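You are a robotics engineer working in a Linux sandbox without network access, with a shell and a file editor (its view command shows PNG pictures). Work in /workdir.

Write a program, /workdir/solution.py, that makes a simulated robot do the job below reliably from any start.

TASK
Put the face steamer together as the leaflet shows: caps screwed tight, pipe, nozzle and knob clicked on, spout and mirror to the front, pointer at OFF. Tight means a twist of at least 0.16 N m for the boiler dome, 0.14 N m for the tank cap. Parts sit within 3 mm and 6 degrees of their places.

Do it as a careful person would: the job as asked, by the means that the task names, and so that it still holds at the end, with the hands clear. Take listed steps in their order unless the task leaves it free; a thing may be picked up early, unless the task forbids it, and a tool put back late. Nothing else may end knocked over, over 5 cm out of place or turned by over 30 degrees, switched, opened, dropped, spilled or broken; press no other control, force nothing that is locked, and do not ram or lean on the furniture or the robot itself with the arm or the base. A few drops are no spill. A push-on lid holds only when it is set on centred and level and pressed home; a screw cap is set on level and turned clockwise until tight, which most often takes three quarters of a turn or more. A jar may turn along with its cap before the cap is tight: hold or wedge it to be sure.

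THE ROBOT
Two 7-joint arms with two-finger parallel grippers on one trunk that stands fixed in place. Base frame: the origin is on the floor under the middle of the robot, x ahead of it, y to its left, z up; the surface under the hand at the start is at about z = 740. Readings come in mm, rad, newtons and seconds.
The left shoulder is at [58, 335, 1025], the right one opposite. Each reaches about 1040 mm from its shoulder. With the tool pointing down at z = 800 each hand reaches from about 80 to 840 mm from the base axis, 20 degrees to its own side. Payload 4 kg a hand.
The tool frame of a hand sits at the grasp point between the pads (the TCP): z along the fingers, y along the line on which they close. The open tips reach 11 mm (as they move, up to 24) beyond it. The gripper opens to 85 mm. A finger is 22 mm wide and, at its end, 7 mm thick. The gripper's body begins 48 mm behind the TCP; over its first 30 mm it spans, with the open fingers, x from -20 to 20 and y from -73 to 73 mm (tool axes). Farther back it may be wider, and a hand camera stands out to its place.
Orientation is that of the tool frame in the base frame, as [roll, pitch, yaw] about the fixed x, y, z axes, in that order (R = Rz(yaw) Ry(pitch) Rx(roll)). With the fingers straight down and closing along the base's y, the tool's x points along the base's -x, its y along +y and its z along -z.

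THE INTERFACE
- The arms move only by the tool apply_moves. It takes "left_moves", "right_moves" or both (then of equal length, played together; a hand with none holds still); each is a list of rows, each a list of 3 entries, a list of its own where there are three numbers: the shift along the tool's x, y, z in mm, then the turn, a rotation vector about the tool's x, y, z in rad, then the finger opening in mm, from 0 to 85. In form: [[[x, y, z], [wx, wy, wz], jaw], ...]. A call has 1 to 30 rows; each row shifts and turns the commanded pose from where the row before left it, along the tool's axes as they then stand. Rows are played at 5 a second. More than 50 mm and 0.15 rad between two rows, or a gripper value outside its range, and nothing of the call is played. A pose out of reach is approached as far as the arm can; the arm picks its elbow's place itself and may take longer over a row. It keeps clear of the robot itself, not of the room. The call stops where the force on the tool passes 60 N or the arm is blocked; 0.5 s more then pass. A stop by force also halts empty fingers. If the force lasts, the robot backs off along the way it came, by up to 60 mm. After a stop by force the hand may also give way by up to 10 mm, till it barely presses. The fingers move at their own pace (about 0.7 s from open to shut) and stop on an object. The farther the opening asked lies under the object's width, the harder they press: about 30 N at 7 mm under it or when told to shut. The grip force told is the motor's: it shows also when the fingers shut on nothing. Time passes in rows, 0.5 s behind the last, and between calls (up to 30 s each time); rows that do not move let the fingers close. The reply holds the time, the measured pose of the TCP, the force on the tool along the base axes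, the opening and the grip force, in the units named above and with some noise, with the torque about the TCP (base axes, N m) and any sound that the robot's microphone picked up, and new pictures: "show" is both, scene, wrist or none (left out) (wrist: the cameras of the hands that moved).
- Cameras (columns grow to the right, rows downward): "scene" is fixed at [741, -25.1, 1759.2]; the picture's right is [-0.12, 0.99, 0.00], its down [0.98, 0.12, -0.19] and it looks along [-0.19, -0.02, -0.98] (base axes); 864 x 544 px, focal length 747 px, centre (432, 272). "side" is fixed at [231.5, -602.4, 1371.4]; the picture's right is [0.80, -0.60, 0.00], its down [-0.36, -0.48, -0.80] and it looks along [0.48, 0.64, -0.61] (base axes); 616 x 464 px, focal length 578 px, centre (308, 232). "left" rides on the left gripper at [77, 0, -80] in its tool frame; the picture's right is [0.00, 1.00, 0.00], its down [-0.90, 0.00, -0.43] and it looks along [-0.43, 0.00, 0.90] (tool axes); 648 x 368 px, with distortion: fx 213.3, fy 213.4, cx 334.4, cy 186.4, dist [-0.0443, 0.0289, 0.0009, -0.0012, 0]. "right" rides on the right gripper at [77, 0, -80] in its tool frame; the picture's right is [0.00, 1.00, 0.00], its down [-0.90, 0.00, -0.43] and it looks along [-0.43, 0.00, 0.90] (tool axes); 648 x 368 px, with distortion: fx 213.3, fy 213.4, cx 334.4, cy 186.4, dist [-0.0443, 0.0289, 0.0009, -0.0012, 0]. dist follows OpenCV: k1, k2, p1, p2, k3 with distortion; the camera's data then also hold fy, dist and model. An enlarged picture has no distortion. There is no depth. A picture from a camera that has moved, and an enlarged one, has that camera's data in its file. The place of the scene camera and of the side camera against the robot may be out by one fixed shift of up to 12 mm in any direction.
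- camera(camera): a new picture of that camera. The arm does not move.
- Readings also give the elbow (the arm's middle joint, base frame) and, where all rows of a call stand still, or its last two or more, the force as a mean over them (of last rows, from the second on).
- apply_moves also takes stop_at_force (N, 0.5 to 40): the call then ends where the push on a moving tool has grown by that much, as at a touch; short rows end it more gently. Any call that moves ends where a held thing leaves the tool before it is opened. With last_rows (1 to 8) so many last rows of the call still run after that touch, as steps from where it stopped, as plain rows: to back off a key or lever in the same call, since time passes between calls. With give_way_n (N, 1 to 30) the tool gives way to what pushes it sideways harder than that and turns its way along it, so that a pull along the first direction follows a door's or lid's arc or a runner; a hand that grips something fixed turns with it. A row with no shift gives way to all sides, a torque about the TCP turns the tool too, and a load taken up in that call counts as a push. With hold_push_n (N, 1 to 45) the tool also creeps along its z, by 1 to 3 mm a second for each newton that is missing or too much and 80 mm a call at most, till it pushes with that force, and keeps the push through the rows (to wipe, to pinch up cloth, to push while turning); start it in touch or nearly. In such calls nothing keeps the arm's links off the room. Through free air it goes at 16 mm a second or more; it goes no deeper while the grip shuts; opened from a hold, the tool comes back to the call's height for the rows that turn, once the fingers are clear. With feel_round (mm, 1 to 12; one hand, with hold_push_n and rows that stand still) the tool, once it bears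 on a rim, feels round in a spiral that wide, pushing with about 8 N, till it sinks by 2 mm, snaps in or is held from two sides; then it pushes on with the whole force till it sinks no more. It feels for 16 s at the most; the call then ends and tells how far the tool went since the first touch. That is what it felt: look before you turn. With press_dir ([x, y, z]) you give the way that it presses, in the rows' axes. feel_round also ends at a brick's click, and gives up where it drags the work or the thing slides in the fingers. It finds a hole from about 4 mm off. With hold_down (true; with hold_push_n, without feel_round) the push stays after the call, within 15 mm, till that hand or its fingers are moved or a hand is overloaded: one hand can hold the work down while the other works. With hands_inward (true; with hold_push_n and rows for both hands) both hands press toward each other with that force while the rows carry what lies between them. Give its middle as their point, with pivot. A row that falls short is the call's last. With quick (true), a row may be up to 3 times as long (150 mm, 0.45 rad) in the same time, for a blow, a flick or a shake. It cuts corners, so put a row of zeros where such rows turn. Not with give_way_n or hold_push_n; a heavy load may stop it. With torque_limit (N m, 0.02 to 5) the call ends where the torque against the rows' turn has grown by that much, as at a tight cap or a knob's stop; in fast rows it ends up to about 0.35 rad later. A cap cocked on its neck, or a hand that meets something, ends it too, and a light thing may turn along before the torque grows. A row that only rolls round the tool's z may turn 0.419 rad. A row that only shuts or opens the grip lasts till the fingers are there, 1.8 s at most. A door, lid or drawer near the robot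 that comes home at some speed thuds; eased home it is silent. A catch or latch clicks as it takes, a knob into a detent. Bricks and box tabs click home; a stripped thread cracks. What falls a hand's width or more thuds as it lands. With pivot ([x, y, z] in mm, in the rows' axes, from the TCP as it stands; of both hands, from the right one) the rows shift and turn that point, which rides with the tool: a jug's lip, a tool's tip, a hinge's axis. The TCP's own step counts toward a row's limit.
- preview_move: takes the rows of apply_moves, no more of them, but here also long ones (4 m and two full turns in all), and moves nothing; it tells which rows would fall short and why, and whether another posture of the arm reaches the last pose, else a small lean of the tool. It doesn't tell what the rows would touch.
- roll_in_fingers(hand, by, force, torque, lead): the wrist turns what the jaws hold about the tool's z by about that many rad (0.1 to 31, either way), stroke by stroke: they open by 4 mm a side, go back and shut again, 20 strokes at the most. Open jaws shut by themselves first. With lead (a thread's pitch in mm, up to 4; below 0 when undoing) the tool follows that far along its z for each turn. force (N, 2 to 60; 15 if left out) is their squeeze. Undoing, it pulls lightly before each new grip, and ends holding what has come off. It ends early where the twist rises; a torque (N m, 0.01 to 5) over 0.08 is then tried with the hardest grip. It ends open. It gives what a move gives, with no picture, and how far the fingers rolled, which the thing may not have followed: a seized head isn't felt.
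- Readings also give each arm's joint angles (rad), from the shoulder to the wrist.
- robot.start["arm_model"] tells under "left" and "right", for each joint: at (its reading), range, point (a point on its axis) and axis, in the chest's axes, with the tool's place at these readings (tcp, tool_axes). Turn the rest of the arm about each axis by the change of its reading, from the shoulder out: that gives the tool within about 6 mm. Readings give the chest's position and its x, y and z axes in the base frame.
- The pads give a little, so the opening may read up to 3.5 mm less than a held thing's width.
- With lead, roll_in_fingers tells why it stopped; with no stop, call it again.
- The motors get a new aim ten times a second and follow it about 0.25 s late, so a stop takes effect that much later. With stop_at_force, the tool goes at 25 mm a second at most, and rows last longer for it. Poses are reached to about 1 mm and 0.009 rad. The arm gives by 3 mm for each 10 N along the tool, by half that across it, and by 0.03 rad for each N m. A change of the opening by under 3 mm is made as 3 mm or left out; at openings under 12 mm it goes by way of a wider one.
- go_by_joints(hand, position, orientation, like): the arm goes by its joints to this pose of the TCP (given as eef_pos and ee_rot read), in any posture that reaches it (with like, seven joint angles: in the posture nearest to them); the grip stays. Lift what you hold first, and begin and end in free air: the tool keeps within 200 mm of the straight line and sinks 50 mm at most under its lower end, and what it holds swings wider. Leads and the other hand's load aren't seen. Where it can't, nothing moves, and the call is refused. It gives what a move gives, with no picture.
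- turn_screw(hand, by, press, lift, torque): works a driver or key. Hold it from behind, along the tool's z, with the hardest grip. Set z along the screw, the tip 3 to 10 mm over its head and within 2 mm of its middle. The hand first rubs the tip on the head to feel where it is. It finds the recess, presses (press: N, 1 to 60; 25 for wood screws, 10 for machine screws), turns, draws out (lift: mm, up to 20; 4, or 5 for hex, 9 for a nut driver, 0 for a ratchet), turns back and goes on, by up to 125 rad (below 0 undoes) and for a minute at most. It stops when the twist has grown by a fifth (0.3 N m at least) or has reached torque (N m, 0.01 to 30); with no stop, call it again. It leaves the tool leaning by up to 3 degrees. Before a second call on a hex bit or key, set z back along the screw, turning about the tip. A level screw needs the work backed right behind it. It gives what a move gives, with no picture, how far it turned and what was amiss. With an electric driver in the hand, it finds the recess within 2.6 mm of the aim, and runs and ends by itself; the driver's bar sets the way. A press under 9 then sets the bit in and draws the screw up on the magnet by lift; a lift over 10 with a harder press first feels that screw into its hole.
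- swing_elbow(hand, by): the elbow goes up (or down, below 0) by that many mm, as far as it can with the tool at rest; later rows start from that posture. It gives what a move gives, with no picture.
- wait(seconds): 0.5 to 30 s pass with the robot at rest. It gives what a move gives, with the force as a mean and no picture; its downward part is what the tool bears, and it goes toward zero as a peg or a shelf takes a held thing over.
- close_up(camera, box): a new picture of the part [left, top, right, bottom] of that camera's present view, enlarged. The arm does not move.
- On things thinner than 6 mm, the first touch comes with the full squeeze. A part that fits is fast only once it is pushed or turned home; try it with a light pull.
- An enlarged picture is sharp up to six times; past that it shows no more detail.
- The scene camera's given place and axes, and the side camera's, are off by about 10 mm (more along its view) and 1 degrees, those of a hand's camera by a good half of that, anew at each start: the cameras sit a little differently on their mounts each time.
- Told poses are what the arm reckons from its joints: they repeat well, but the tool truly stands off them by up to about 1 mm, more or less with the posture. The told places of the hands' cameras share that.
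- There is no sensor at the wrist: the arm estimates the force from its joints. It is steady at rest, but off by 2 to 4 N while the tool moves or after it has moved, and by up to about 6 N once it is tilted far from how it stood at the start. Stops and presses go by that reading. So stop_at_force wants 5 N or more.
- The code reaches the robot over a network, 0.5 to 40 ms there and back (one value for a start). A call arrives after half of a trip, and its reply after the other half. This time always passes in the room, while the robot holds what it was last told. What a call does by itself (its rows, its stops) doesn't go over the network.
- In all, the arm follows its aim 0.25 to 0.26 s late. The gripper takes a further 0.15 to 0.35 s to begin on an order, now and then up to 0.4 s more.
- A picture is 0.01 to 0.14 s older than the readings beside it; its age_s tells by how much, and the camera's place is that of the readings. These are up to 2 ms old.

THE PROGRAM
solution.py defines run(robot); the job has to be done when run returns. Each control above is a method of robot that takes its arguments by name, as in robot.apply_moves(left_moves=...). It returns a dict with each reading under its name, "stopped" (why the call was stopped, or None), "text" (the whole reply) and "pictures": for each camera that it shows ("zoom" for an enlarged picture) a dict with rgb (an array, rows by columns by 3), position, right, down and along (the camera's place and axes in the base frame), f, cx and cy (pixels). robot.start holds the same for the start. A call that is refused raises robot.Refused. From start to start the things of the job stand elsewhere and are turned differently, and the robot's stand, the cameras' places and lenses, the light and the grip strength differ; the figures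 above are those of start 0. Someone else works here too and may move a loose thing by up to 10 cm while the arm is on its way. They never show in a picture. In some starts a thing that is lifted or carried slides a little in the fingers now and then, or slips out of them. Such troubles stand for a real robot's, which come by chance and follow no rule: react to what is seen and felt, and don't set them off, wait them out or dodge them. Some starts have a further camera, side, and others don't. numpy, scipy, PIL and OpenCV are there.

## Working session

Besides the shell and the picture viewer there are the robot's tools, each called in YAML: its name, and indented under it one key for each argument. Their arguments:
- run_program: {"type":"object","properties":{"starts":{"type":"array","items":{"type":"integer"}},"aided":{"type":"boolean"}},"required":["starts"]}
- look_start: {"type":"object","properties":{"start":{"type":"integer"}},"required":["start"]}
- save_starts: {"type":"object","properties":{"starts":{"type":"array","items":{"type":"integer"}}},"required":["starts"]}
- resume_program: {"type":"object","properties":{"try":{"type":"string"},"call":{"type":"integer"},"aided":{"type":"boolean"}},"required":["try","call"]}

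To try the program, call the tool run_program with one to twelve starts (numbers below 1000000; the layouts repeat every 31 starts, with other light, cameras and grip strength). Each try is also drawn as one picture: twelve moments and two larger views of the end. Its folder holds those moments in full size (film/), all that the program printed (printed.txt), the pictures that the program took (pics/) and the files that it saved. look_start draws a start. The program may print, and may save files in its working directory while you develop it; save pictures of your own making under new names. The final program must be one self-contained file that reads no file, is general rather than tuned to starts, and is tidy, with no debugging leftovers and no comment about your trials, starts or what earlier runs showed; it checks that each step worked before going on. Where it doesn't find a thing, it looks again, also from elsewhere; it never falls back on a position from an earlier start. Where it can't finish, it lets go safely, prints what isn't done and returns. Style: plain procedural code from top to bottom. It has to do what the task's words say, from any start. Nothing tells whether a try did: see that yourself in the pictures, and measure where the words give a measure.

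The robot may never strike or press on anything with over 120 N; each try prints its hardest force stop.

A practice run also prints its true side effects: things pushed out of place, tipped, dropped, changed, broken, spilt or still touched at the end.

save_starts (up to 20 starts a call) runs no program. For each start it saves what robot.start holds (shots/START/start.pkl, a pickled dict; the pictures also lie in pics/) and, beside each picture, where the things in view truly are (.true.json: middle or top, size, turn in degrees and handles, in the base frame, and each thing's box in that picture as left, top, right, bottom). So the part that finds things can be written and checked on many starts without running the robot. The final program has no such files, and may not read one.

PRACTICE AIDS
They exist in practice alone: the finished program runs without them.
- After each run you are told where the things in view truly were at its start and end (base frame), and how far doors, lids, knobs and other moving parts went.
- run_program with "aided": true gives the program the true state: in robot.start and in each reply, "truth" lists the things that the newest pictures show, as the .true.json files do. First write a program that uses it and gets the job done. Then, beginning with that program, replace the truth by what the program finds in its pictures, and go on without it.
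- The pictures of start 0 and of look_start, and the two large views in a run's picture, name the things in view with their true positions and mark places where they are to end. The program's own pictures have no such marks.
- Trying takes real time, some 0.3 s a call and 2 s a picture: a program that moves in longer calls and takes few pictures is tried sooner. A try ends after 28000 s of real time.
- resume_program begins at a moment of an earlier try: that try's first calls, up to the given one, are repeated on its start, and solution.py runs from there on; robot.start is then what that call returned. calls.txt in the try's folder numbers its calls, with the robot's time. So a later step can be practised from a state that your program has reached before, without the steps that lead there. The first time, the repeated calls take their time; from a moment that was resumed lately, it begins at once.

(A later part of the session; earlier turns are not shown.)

View /tmp/v.png

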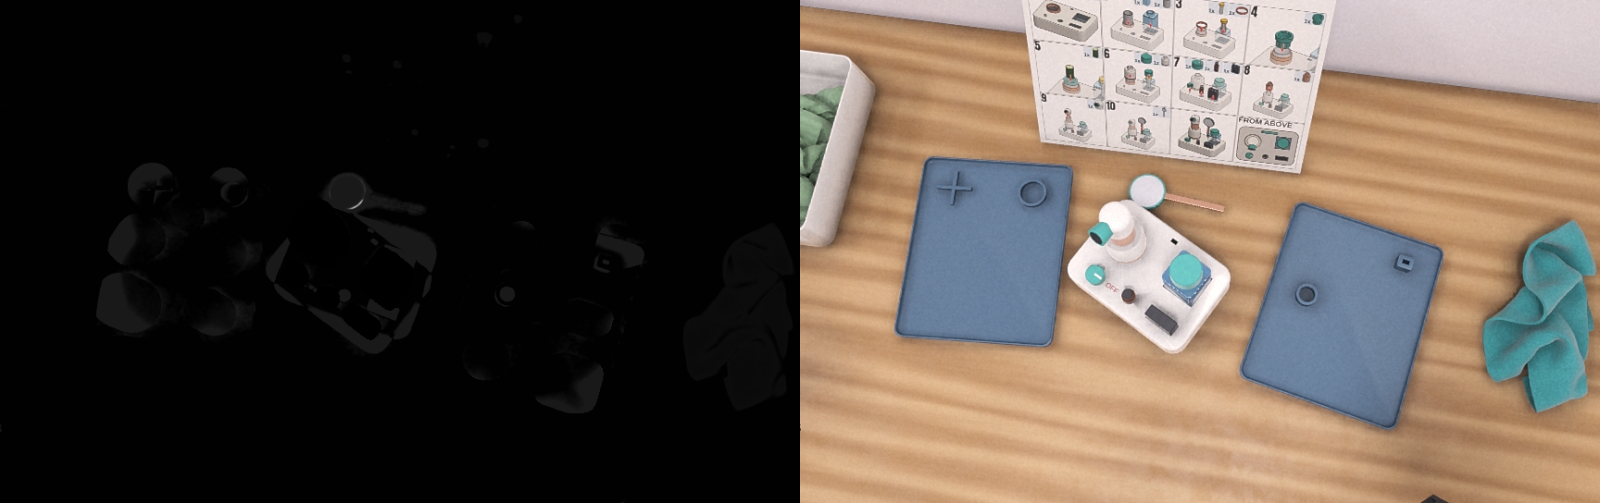

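```bash
cd /workdir; ls; wc -l src/*; cat src/a_head.py src/b_shapes.py src/c_kit.py
```

```text
dev
pics
runs
shots
solution.py
src
src_v1
src_v2
src_v3
src_v4
src_v5
start0
   74 src/a_head.py
   96 src/b_shapes.py
  100 src/c_kit.py
  204 src/d_vision.py
  250 src/e_arms.py
  420 src/f_looking.py
  576 src/g_job.py
   67 src/z_debug.py
 1787 total
"""Assemble the face steamer in the order of its leaflet.

Lengths are in mm and angles in degrees. Poses are 4 x 4 matrices; a part's frame stands in
the middle of its foot with z up. Things are located by fitting the edges of their shapes
to camera pictures.
"""
from itertools import product
from types import SimpleNamespace as Record

import cv2
import numpy as np
from scipy.optimize import least_squares
from scipy.spatial.transform import Rotation

inverse = np.linalg.inv
norm = np.linalg.norm


# ------------------------------------------------------------------------------------ poses

def shift(x=0.0, y=0.0, z=0.0):
    pose = np.eye(4)
    pose[:3, 3] = x, y, z
    return pose


def turn(axis, angle):
    pose = np.eye(4)
    pose[:3, :3] = Rotation.from_euler(axis, angle, degrees=True).as_matrix()
    return pose


def turns(angles):
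    return np.array([turn('z', angle) for angle in angles])


def nudge(step):
    """The pose(s) for step(s) made of a shift and a rotation vector."""
    step = np.asarray(step, float)
    pose = np.zeros(step.shape[:-1] + (4, 4))
    pose[..., :3, :3] = Rotation.from_rotvec(np.radians(step[..., 3:])).as_matrix()
    pose[..., :3, 3] = step[..., :3]
    pose[..., 3, 3] = 1
    return pose


def step_of(pose):
    return np.r_[pose[:3, 3], np.degrees(Rotation.from_matrix(pose[:3, :3]).as_rotvec())]


def place(pose, points):
    return points @ np.swapaxes(pose[..., :3, :3], -1, -2) + pose[..., None, :3, 3]


def unit(vectors):
    return vectors / np.maximum(norm(vectors, axis=-1, keepdims=True), 1e-9)


def wrap(angle):
    return (angle + 180) % 360 - 180


def yaw_of(pose):
    return np.degrees(np.arctan2(pose[1, 0], pose[0, 0]))


def tilt_of(pose):
    return np.degrees(np.arccos(np.clip(pose[2, 2], -1, 1)))


def gap(a, b):
    """The horizontal distance between two poses."""
    return norm(a[:2, 3] - b[:2, 3])


# ----------------------------------------------------------------------------------- shapes

# Log red / green, log blue / green and log brightness against the picture, then their spreads.
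COLOURS = dict(
    teal=(-1.25, -0.05, 0, 0.3, 0.18, 3), orange=(1.12, -0.85, -0.8, 0.33, 0.42, 3),
    yellow=(0.32, -1.9, 0, 0.25, 0.6, 3), white=(0, 0, 0.7, 0.17, 0.15, 1),
    pale=(-0.04, -0.4, 0.9, 0.2, 0.25, 0.9), black=(-0.08, 0.15, -1.55, 0.25, 0.2, 0.95),
    brown=(0.78, -0.24, -1.55, 0.37, 0.3, 0.9), green=(-0.65, -0.72, -1.85, 0.37, 0.48, 1.1),
    copper=(0.48, -0.26, -0.5, 0.5, 0.33, 1.6), steel=(-0.03, 0.08, 0, 0.25, 0.2, 3),
    glass=(-0.65, 0.47, -0.1, 0.2, 0.16, 0.8), blue=(-0.48, 0.4, -0.5, 0.22, 0.2, 2),
    shiny=(0, 0, 0, 0.8, 0.9, 3), lettering=(0, 0, 1.1, 0.25, 0.2, 0.65))


def solid(colour, profile, core=(0, 0), sides=48, pose=np.eye(4), spacing=2.0):
    """Sweep a profile of (radius, height) points round a rectangular core.

    The result holds the faces, coloured spots on them, and samples of every edge with the
    normals on its two sides.
    """
    angle = (np.arange(sides) + 0.5) * 2 * np.pi / sides
    around = np.c_[np.cos(angle), np.sin(angle)] / np.cos(np.pi / sides)
    rings = np.array([np.c_[(around * r + np.sign(around) * core) * (r > 0), np.full(sides, z)]
                      for r, z in profile])
    rings = place(pose, rings)
    after = np.roll(rings, -1, axis=1)
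    faces = np.stack([rings[:-1], after[:-1], after[1:], rings[1:]], axis=2)
    normals = unit(np.cross(faces[:, :, 2] - faces[:, :, 0], faces[:, :, 3] - faces[:, :, 1]))
    padded = np.concatenate([0 * normals[:1], normals, 0 * normals[:1]])
    start, end, one, other = (np.concatenate(pair).reshape(-1, 3) for pair in (
        (rings, rings[:-1]), (after, rings[1:]),
        (padded[:-1], normals), (padded[1:], np.roll(normals, 1, axis=1))))
    length = norm(end - start, axis=1)
    count = np.ceil(length / spacing - 0.05).astype(int)
    edge = np.repeat(np.arange(len(count)), count)
    along = np.concatenate([(np.arange(n) + 0.5) / n for n in count if n])
    area = norm(np.cross(faces[:, :, 2] - faces[:, :, 0], faces[:, :, 3] - faces[:, :, 1]), axis=2)
    faces, normals, random = faces.reshape(-1, 4, 3), normals.reshape(-1, 3), np.random.default_rng(0)
    face = random.choice(area.size, int(area.sum() / 6 / spacing ** 2) + 1, p=area.ravel() / area.sum())
    return dict(faces=faces, normals=normals,
                spots=np.einsum('ij,ijk->ik', random.dirichlet(np.ones(4) / 2, len(face)), faces[face]),
                spot_normals=normals[face], spot_colours=np.full(len(face), colour),
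                points=start[edge] + along[:, None] * (end - start)[edge],
                tangents=unit(end - start)[edge], one=one[edge], other=other[edge],
                lengths=(length / np.maximum(count, 1))[edge])


def block(colour, size, pose=np.eye(4), spacing=2.0):
    x, y, z = size
    return solid(colour, [(0, 0), (0.5, 0), (0.5, z), (0, z)], (x / 2 - 0.5, y / 2 - 0.5), 4, pose, spacing)


def patch(colour, size, pose):
    """A flat rectangle, or a disc if one length is given."""
    if len(size) == 1:
        return solid(colour, [(size[0] / 2, 0), (0, 0)], pose=pose)
    return solid(colour, [(0.5, 0), (0, 0)], (size[0] / 2 - 0.5, size[1] / 2 - 0.5), 4, pose)


def joined(*solids):
    return {key: np.concatenate([s[key] for s in solids]) for key in solids[0]}


def edgeless(shape):
    """The shape as a mere area of colour."""
    return {**shape, **{key: shape[key][:0] for key in ('points', 'tangents', 'one', 'other', 'lengths')}}


def moved(shape, pose):
    places = {key: place(pose, shape[key]) for key in ('faces', 'spots', 'points')}
    directions = {key: shape[key] @ pose[:3, :3].T for key in ('normals', 'spot_normals', 'tangents', 'one', 'other')}
    return {**shape, **places, **directions}


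def length_of(shape):
    return shape['points'][:, 2].max()


def middle_of(shape, pose=np.eye(4)):
    """The point halfway up the thing's axis."""
    return pose[:3, 3] + pose[:3, 2] * length_of(shape) / 2


def hidden(points, eye, shape):
    """Which points the shape hides from the eye; all are given in the shape's frame."""
    corners = shape['faces'] - eye
    facing = np.einsum('ij,ij->i', shape['normals'], corners[:, 0])
    front = facing < 0
    corners, rays = corners[front], points - eye
    sides = np.cross(corners, np.roll(corners, -1, axis=1))
    inside = np.ones((len(points), len(corners)), bool)
    for k in range(4):
        inside &= rays @ sides[:, k].T <= 1e-6
    hit = facing[front] / np.minimum(rays @ shape['normals'][front].T, -1e-9)
    return (inside & (hit < 1 - 0.8 / norm(rays, axis=1)[:, None])).any(axis=1)


# ---------------------------------------------------------------------------------- the kit

def rounded(r, z, dr, dz):
    """Profile points of a quarter ellipse from (r, z) to (r - dr, z + dz)."""
    return [(r - dr + dr * np.cos(a), z + dz * np.sin(a)) for a in np.linspace(0, np.pi / 2, 6)]


TABLE, TRAY_FLOOR, DECK = 740, 4, 52
TANK_AT, BOILER_AT, KNOB_AT = shift(55, 22), shift(-52, 15), shift(-58, -50)
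VIAL_AT, BATTERY_AT, MIRROR_AT = shift(0, -46), shift(60, -46), shift(2, 60)
SPOUT = shift(z=24.8) @ turn('x', 72)
DISC = shift(z=125) @ turn('x', 90)

TRAY = solid('blue', [(14, 0), (14, 12), (10, 12), (10, TRAY_FLOOR), (0, TRAY_FLOOR)], (106, 131), 16, spacing=6)
HOUSING = joined(
    solid('white', [(22.4, 0)] + rounded(22.4, DECK - 4, 4, 4) + [(0, DECK)], (82.6, 52.6), 32, spacing=4),
    solid('copper', [(25.4, DECK), (25.4, 63.5), (21.6, 63.5), (21.6, 26)], pose=BOILER_AT),
    solid('steel', [(4, DECK), (4, 61), (3, 62), (0, 62)], sides=16, pose=KNOB_AT),
    *[patch('black', size, at @ shift(z=DECK)) for size, at in (
        ((52.8, 52.8), TANK_AT), ((46.8, 18.8), BATTERY_AT), ((10.6, 6.6), MIRROR_AT), ((20.4,), VIAL_AT))])
SHAPES = dict(
    tank=joined(solid('glass', [(0, 0), (2.7, 0), (5.3, 2.6), (5.3, 80), (0, 80)], (20.3, 20.3), 16),
                solid('glass', [(16.8, 80), (16.8, 92), (12.6, 92), (12.6, 80)])),
    cup=solid('steel', [(0, 0), (18.8, 0), (20.85, 2), (20.85, 55.9), (17.95, 55.3), (17.95, 4)]),
    filter=joined(solid('white', [(0, 0), (9, 0), (11, 2), (11, 61)]),
                  solid('yellow', [(0, 61), (15.4, 61), (15.4, 71), (0, 71)])),
    ring=solid('orange', [(22.1, 0), (25.5, 0), (25.5, 8.1), (22.2, 8.1), (21.6, 7.5), (21.6, 0.5), (22.1, 0)]),
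    basket=solid('teal', [(0, 0), (15.7, 0), (17.2, 1.5), (17.2, 20.5), (21, 20.5), (21, 30.9), (15.6, 30.9),
                          (14.1, 29.5), (14.1, 4)]),
    cucumber=joined(solid('green', [(10, 0), (11.4, 0.3), (11.9, 1.3), (11.9, 38.7), (11.4, 39.7), (10, 40)]),
                    patch('pale', [20], shift(z=40)), patch('pale', [20], turn('x', 180))),
    cap=solid('teal', [(0, 24), (17.6, 24), (17.6, 0), (22.2, 0), (22.2, 26.5), (20.7, 28), (0, 28)]),
    dome=joined(solid('white', [(26.4, 50), (26.4, 0), (30, 0), (30, 56), (27, 62.8), (15.4, 62.8), (15.4, 77.5), (13.9, 79),
                                (10.85, 79), (10.85, 59)]), solid('copper', [(30.2, 3.4), (30.2, 10.9)])),
    knob=joined(solid('teal', [(4.4, 10), (4.4, 0.5), (14, 0.5), (14, 15.6), (12.5, 17.1), (0, 17.1)]),
                patch('white', (12.5, 2.9), shift(6.1, 0, 17.85))),
    vial=joined(solid('brown', [(0, 0), (8.7, 0), (9.7, 1), (9.7, 33.8), (7.4, 35.4)]),
                solid('black', [(7.4, 35.4), (7.4, 47), (6.4, 48), (0, 48)])),
    battery=joined(solid('black', [(0, 0), (0.1, 0), (1.5, 1.5), (1.5, 54.8), (0.3, 56), (0, 56)], (21.2, 7.35), 16),
                   *[edgeless(patch('lettering', (30, 9), side @ shift(0, -8.9, 44.5) @ turn('x', 90)))
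                     for side in turns((0, 180))]),
    pipe=solid('copper', [(16, 30), (16, 0), (19.8, 0), (19.8, 39.9), (12.9, 39.9), (12.9, 52.5), (11.4, 54), (8.85, 54),
                          (8.85, 20)]),
    nozzle=joined(solid('white', [(13.5, 15), (13.5, 0), (21, 0)] + rounded(21, 33.8, 13.2, 9.3) + [(0, 43.1)]),
                  solid('teal', [(10.9, 12), (13.9, 37.9), (12.9, 38.9), (10.5, 38.9)], pose=SPOUT),
                  patch('black', [21], SPOUT @ shift(z=38.9))),
    mirror=joined(block('shiny', (9.5, 5.6, 97)), patch('shiny', [51.8], DISC @ shift(z=4.4)),
                  solid('teal', [(0, -5), (28, -5), (29, -4), (29, 3.3), (28, 4.3), (25.9, 4.3)], pose=DISC)))


def kit_part(seat, entry, width, zone, symmetry=0, spins=(0,), **special):
    """What the robot needs to know about a part besides its shape.

    seat      its place on the housing
    entry     how far above that place it can first touch its seat
    width     its width between the pads, and zone the heights at which they may touch it
    symmetry  the turn after which it is the same again (0: round)
    spins     the turns of the tool against the part at which it can be gripped, but for that symmetry
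    round     whether its outline is round, and reversible whether it may go in upside down
    leans     the angles from the vertical at which the tool can take it
    slants    the angles from the horizontal at which the fingers can close on it
    offset    how far from its axis it is gripped
    squeeze   how far under its width the jaws are told to close
    play      how far it may slide and turn in the fingers
    stands    its height over the tray, and lies the tilts at which it can be left on the table
    likeness  the least score of a true sighting
    finish    whether it is only set in, dropped on, screwed or snapped
    rests     how far above its place it may come to rest before that
    press     the opening of the fingers that press it home, and the height at which they touch it
    """
    usual = dict(leans=(0, 8, 15, 22, 30, -12, -22), slants=(0,), offset=0, squeeze=8,
                 play=(2, 0.3, 3.5, 0.4, 4, 0.5), stands=0, lies=(0, 90, 180), likeness=0.2, finish='set', rests=0,
                 press=None, round=symmetry == 0, reversible=False)
    return Record(seat=seat, entry=entry, width=width, zone=zone, symmetry=symmetry, spins=spins, **{**usual, **special})


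# In the order of the leaflet. The housing's front is its -y side, and OFF lies along its x.
PARTS = dict(
    cup=kit_part(BOILER_AT @ shift(z=26), 37.5, 41.8, (40, 56), likeness=0.24),
    tank=kit_part(TANK_AT @ shift(z=32), 20, 51.6, (52, 80), 90, likeness=0.15),
    filter=kit_part(TANK_AT @ shift(z=63.5), 60.5, 31, (61.7, 71)),
    ring=kit_part(BOILER_AT @ shift(z=64), 18, 6.4, (2.8, 8), leans=(0,), offset=23, squeeze=6.4,
                  play=(1.5, 1, 1.5, 5, 5, 0.5), stands=7.5, finish='drop', rests=15.7, press=(45, 8.1), reversible=True),
    basket=kit_part(BOILER_AT @ shift(z=61.7), 20.5, 42, (21.3, 31), likeness=0.25),
    cucumber=kit_part(BOILER_AT @ shift(z=66), 27, 24, (28.5, 38.5), squeeze=2, likeness=0.17, reversible=True),
    dome=kit_part(BOILER_AT @ shift(z=52.7), 53.5, 60, (32, 56), finish='screw', rests=4.5),
    cap=kit_part(TANK_AT @ shift(z=112), 23, 44.6, (6, 26), likeness=0.25, finish='screw', rests=4.5),
    knob=kit_part(KNOB_AT @ shift(z=52.2), 10, 28, (3.5, 16), 360, range(0, 360, 10), round=True,
                  play=(2, 0.3, 3, 0.4, 4, 4), likeness=0.16, finish='snap', rests=3, press=(0, 17.8)),
    vial=kit_part(VIAL_AT @ shift(z=32), 20, 19.6, (22, 34), likeness=0.15),
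    battery=kit_part(BATTERY_AT @ shift(z=26), 26, 45.6, (32, 55), 180, (90,)),
    pipe=kit_part(BOILER_AT @ shift(z=115.8), 16, 39.8, (14, 40), likeness=0.17, finish='snap', rests=6,
                  press=(29, 39.9)),
    nozzle=kit_part(BOILER_AT @ shift(z=155.8), 14, 42, (10, 34), 360,
                    [side + aside for side in (90, 270) for aside in range(-24, 25, 8)],
                    play=(2, 0.3, 3, 0.4, 4, 4), lies=(0, 90), finish='snap', rests=6, press=(0, 43.1)),
    mirror=kit_part(MIRROR_AT @ shift(z=32), 20, 58, (113, 137), 360, (90, 270), play=(2, 0.3, 3, 1.5, 3, 1.5),
                    leans=(0, 8, 15, -8, -15, -22), slants=(0, 10, 18, 25, 32, -10, -20, -32), lies=(90,),
                    likeness=0.17))
```

```bash
cd /workdir; cat src/d_vision.py
```

```text
# --------------------------------------------------------------------------------- pictures

def make_view(picture, mount=np.eye(4), white=None):
    """Prepare a picture for fitting.

    mount corrects the camera's told pose and white its colour cast; if that is not known yet,
    the brightest things in the picture are taken to be white.
    """
    u, _, vt = np.linalg.svd(np.c_[picture['right'], picture['down'], picture['along']])
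    told = shift(*picture['position'])
    told[:3, :3] = u @ vt
    light = cv2.GaussianBlur((picture['rgb'].astype(np.float32) / 255) ** 2.2, (0, 0), 0.9)
    level = (cv2.GaussianBlur(light.mean(axis=2), (0, 0), 5)[..., None] + 0.004) ** 0.7
    gx, gy = (cv2.Sobel(light, -1, dx, 1 - dx, scale=0.125) / level for dx in (1, 0))
    tensor = np.dstack([(gx * gx).sum(2), (gx * gy).sum(2), (gy * gy).sum(2)])
    energy = tensor[..., 0] + tensor[..., 2]
    floor = max(0.018 ** 2, 6 * np.median(energy))
    lines = np.dstack([tensor[..., 0] - tensor[..., 2], 2 * tensor[..., 1]]) / (energy + floor)[..., None]
    if white is None:
        white = np.median(light[light[..., 1] >= np.percentile(light[..., 1], 93)], axis=0)
    red, green, blue = np.log(light * (white[1] / white) + 0.01).transpose(2, 0, 1)
    brightness = (red + green + blue) / 3
    hues = np.dstack([red - green, blue - green, brightness - np.median(brightness)])
    return Record(told=told, pose=told @ mount, f=picture['f'], hues=hues, white=white, tensor=tensor, floor=floor,
                  centre=np.array([picture['cx'], picture['cy']]) - 0.5, lines=lines.astype(np.float32),
                  size=np.array(light.shape[1::-1]), margin=-4, blurred={}, blockers=[])


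def project(view, pose, points):
    """Pixels of points given in the frame(s) pose."""
    seen = place(inverse(view.pose) @ pose, points)
    return seen[..., :2] / np.maximum(seen[..., 2:], 1) * view.f + view.centre


def sample(image, pixels):
    flat = pixels.reshape(-1, pixels.shape[-2], 2).astype(np.float32)
    values = cv2.remap(image, flat, None, cv2.INTER_LINEAR, borderMode=cv2.BORDER_CONSTANT)
    return values.reshape(pixels.shape[:-1] + (-1,))


def in_sight(view, shape, pose, points, others):
    """Which of a thing's points lie in the picture and are not hidden."""
    seen = (abs(project(view, pose, points) - view.size / 2) < view.size / 2 + view.margin).all(axis=1)
    for blocker, frame in [(shape, pose)] + view.blockers + list(others):
        back = inverse(frame)
        seen[seen] = ~hidden(place(back @ pose, points[seen]), (back @ view.pose)[:3, 3], blocker)
    return seen


def unobstructed(view):
    """The view as if it had no border and nothing stood in front."""
    return Record(**{**vars(view), 'margin': np.inf, 'blockers': []})


def thinned(indices, most):
    return indices if len(indices) <= most else np.random.default_rng(0).choice(indices, most, replace=False)


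def outline(view, shape, pose, others=(), most=900):
    """Samples of the creases and contours of a thing that the view shows."""
    to_eye = (inverse(pose) @ view.pose)[:3, 3] - shape['points']
    one, other = (np.einsum('ij,ij->i', shape[side], to_eye) for side in ('one', 'other'))
    crease = 1 - np.einsum('ij,ij->i', shape['one'], shape['other'])
    contour = one * other <= 0
    chosen = thinned(np.flatnonzero((contour | (crease > 0.2)) & ((one > 0) | (other > 0))), most)
    chosen = chosen[in_sight(view, shape, pose, shape['points'][chosen], others)]
    points = shape['points'][chosen]
    run = project(view, pose, points + 0.1 * shape['tangents'][chosen]) - project(view, pose, points)
    weights = norm(run, axis=1) * 10 * shape['lengths'][chosen] * np.where(contour, 1, 0.6 * crease)[chosen]
    return Record(points=points, normals=unit(run[:, ::-1] * [1, -1]), weights=weights)


def edge_scores(view, edges, poses, blur):
    """For each pose, the share of the outline that lies on picture edges of its direction."""
    if len(edges.points) < 5:
        return np.zeros(poses.shape[:-2])
    if blur not in view.blurred:
        view.blurred[blur] = cv2.GaussianBlur(view.lines, (0, 0), blur) * max(1, blur / 2)
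    nx, ny = edges.normals.T
    seen = sample(view.blurred[blur], project(view, poses, edges.points))
    match = np.clip(seen[..., 0] * (nx * nx - ny * ny) + seen[..., 1] * 2 * nx * ny, -0.3, 1)
    return match @ edges.weights / edges.weights.sum()


def colour_scores(view, shape, pose, poses, others=(), most=400):
    """For each of the poses near pose, the share of the surface that has its colour."""
    facing = np.einsum('ij,ij->i', shape['spot_normals'], unit((inverse(pose) @ view.pose)[:3, 3] - shape['spots']))
    chosen = thinned(np.flatnonzero(facing > 0.15), most)
    chosen = chosen[in_sight(view, shape, pose, shape['spots'][chosen], others)]
    if len(chosen) < 5:
        return np.zeros(poses.shape[:-2])
    hues, scores = sample(view.hues, project(view, poses, shape['spots'][chosen])), 1
    for colour in np.unique(shape['spot_colours'][chosen]):
        weights = facing[chosen] * (shape['spot_colours'][chosen] == colour) / facing[chosen].sum()
        match = np.exp(-0.5 * (((hues - COLOURS[colour][:3]) / COLOURS[colour][3:]) ** 2).sum(axis=-1))
        scores = scores * (match @ weights / weights.sum() + 0.01) ** weights.sum()
    return scores


def match_edges(view, edges, pose, reach):
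    """The picture edge next to each outline sample, within reach pixels, and its strength."""
    pixels = project(view, pose, edges.points)
    offsets = np.arange(-reach - 1, reach + 1.01, 0.5)
    tensor = sample(view.tensor, pixels[:, None] + offsets[:, None] * edges.normals[:, None])
    nx, ny = edges.normals.T[..., None]
    across = tensor[..., 0] * nx * nx + 2 * tensor[..., 1] * nx * ny + tensor[..., 2] * ny * ny
    power = np.maximum(across - 3 * (tensor[..., 0] + tensor[..., 2] - across), 0)
    before, here, after = np.sqrt(across[:, :-4]), np.sqrt(across[:, 2:-2]), np.sqrt(across[:, 4:])
    peak = (across[:, 2:-2] >= across[:, 1:-3]) & (across[:, 2:-2] >= across[:, 3:-1])
    strength = peak * power[:, 2:-2] / (power[:, 2:-2] + view.floor)
    pick = np.arange(len(pixels)), (strength * np.exp(-(offsets[2:-2] / reach) ** 2)).argmax(axis=1)
    bend = np.minimum(before[pick] - 2 * here[pick] + after[pick], -1e-9)
    offset = offsets[2:-2][pick[1]] + np.clip(0.5 * (before[pick] - after[pick]) / bend, -0.7, 0.7)
    return pixels + offset[:, None] * edges.normals, strength[pick]


def refine(views, shape, pose_of, step, spread, others):
    """Move a thing by Gauss-Newton steps until its outline lies on the pictures' edges."""
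    probes = np.vstack([np.zeros(6), 0.01 * np.eye(6)])
    for reach in (6, 4, 3, 2, 2, 2):
        if reach in (6, 3):
            outlines = [outline(view, shape, pose_of(step), others) for view in views]
        poses = pose_of(step + probes)
        hessian, gradient, matched, total = np.diag(spread ** -2.0), -step / spread ** 2, 0, 0
        for view, edges in zip(views, outlines):
            if len(edges.points) < 5:
                continue
            found, strength = match_edges(view, edges, poses[0], reach)
            errors = ((found - project(view, poses, edges.points)) * edges.normals).sum(axis=2)
            slopes = (errors[0] - errors[1:]) / 0.01
            weights = edges.weights * strength / (1 + (errors[0] / (0.35 * reach)) ** 2)
            hessian = hessian + slopes * weights @ slopes.T / 15
            gradient = gradient + slopes * weights @ errors[0] / 15
            matched, total = matched + weights.sum(), total + edges.weights.sum()
        step = step + np.linalg.solve(hessian, gradient)
    return step, matched / max(total, 200)


def fit(views, shape, pose, spread, frame=None, others=(), tries=5):
    """The pose that best explains the views, and the share of the outline it explains.

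    spread tells how far the thing may be off pose, as a step in the axes of frame.
    """
    frame = pose if frame is None else frame
    spread, rest = np.maximum(spread, 1e-3), inverse(frame) @ pose

    def pose_of(step):
        return frame @ nudge(step) @ rest

    starts = [np.zeros(6)]
    if tries:
        steps = np.random.default_rng(0).uniform(-2.2, 2.2, (3000, 6)) * spread
        poses, marks = pose_of(steps), shape['points'][thinned(np.arange(len(shape['points'])), 12)]
        scores = sum(edge_scores(view, outline(view, shape, pose, others, 220 // len(views)), poses, 3) for view in views)
        pixels = np.hstack([project(view, poses, marks) for view in views])
        for _ in range(tries):
            best = scores.argmax()
            starts.append(steps[best])
            scores[np.abs(pixels - pixels[best]).max(axis=(1, 2)) < 7] = -np.inf
    results = [refine(views, shape, pose_of, step, spread, others) for step in starts]
    step, quality = max(results, key=lambda r: r[1] - 0.004 * ((r[0] / spread) ** 2).sum())
    return pose_of(step), quality


def read_pointer(view, pose):
    """The teal knob turned about its axis to where the view shows its white pointer."""
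    poses, stripe = pose @ turns(range(0, 360, 2)), np.array([*product(range(3, 13), (-1, 0, 1), [17.85])])
    return poses[sample(view.hues, project(view, poses, stripe))[..., 0].mean(axis=1).argmax()]


def search(view, shape, rests, middle, reach, ground, slack, count=4):
    """Look for a thing that rests in one of the given attitudes on the ground around middle.

    slack tells by how much its height, tilt and yaw may differ from those of the attitudes.
    Returns (score, pose) of the best few fits, best first.
    """
    size = np.ptp(shape['points'], axis=0)[:2].max()
    distance = norm(view.pose[:3, 3] - [*middle, TABLE])
    pitch = max(size / 12, 3)
    cells = int(0.2 * distance / pitch)
    tiles = int(np.ceil(reach / pitch / (2 * cells + 1) - 0.5))
    blur = int(np.clip(0.6 * pitch * view.f / distance, 2, 12))
    offsets = np.mgrid[-cells:cells + 1, -cells:cells + 1].reshape(2, -1).T * pitch
    whole, trials = unobstructed(view), []
    for corner in np.mgrid[-tiles:tiles + 1, -tiles:tiles + 1].reshape(2, -1).T * (2 * cells + 1) * pitch:
        spots = middle + (corner + offsets)[norm(corner + offsets, axis=1) <= reach]
        spots = np.c_[spots, ground(spots)]
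        spots = spots[(abs(project(view, np.eye(4), spots) - view.size / 2) < view.size / 2 + 20).all(axis=1)]
        for rest in rests if len(spots) else ():
            pose, poses = shift(*spots.mean(axis=0)) @ rest, nudge(np.c_[spots, 0 * spots]) @ rest
            colours = colour_scores(whole, shape, pose, poses, most=60)
            likely = np.argsort(-colours)[:400]
            scores = colours[likely] * edge_scores(view, outline(whole, shape, pose, most=110), poses[likely], blur)
            trials += [(scores[k], spots[likely[k]], poses[likely[k]]) for k in np.argsort(-scores)[:20]]
    found = []
    while trials and len(found) < count:
        _, spot, pose = max(trials, key=lambda trial: trial[0])
        trials = [trial for trial in trials
                  if norm(trial[1] - spot) > size / 2 or (trial[2] * pose)[:3, :3].sum() < 2.5]
        spread = [0.7 * pitch, 0.7 * pitch, slack[0], slack[1], slack[1], slack[2]]
        pose, quality = fit([view], shape, pose, spread, shift(*middle_of(shape, pose)), tries=2)
        found.append((quality * colour_scores(view, shape, pose, pose), pose))
    return sorted(found, key=lambda entry: -entry[0])
```

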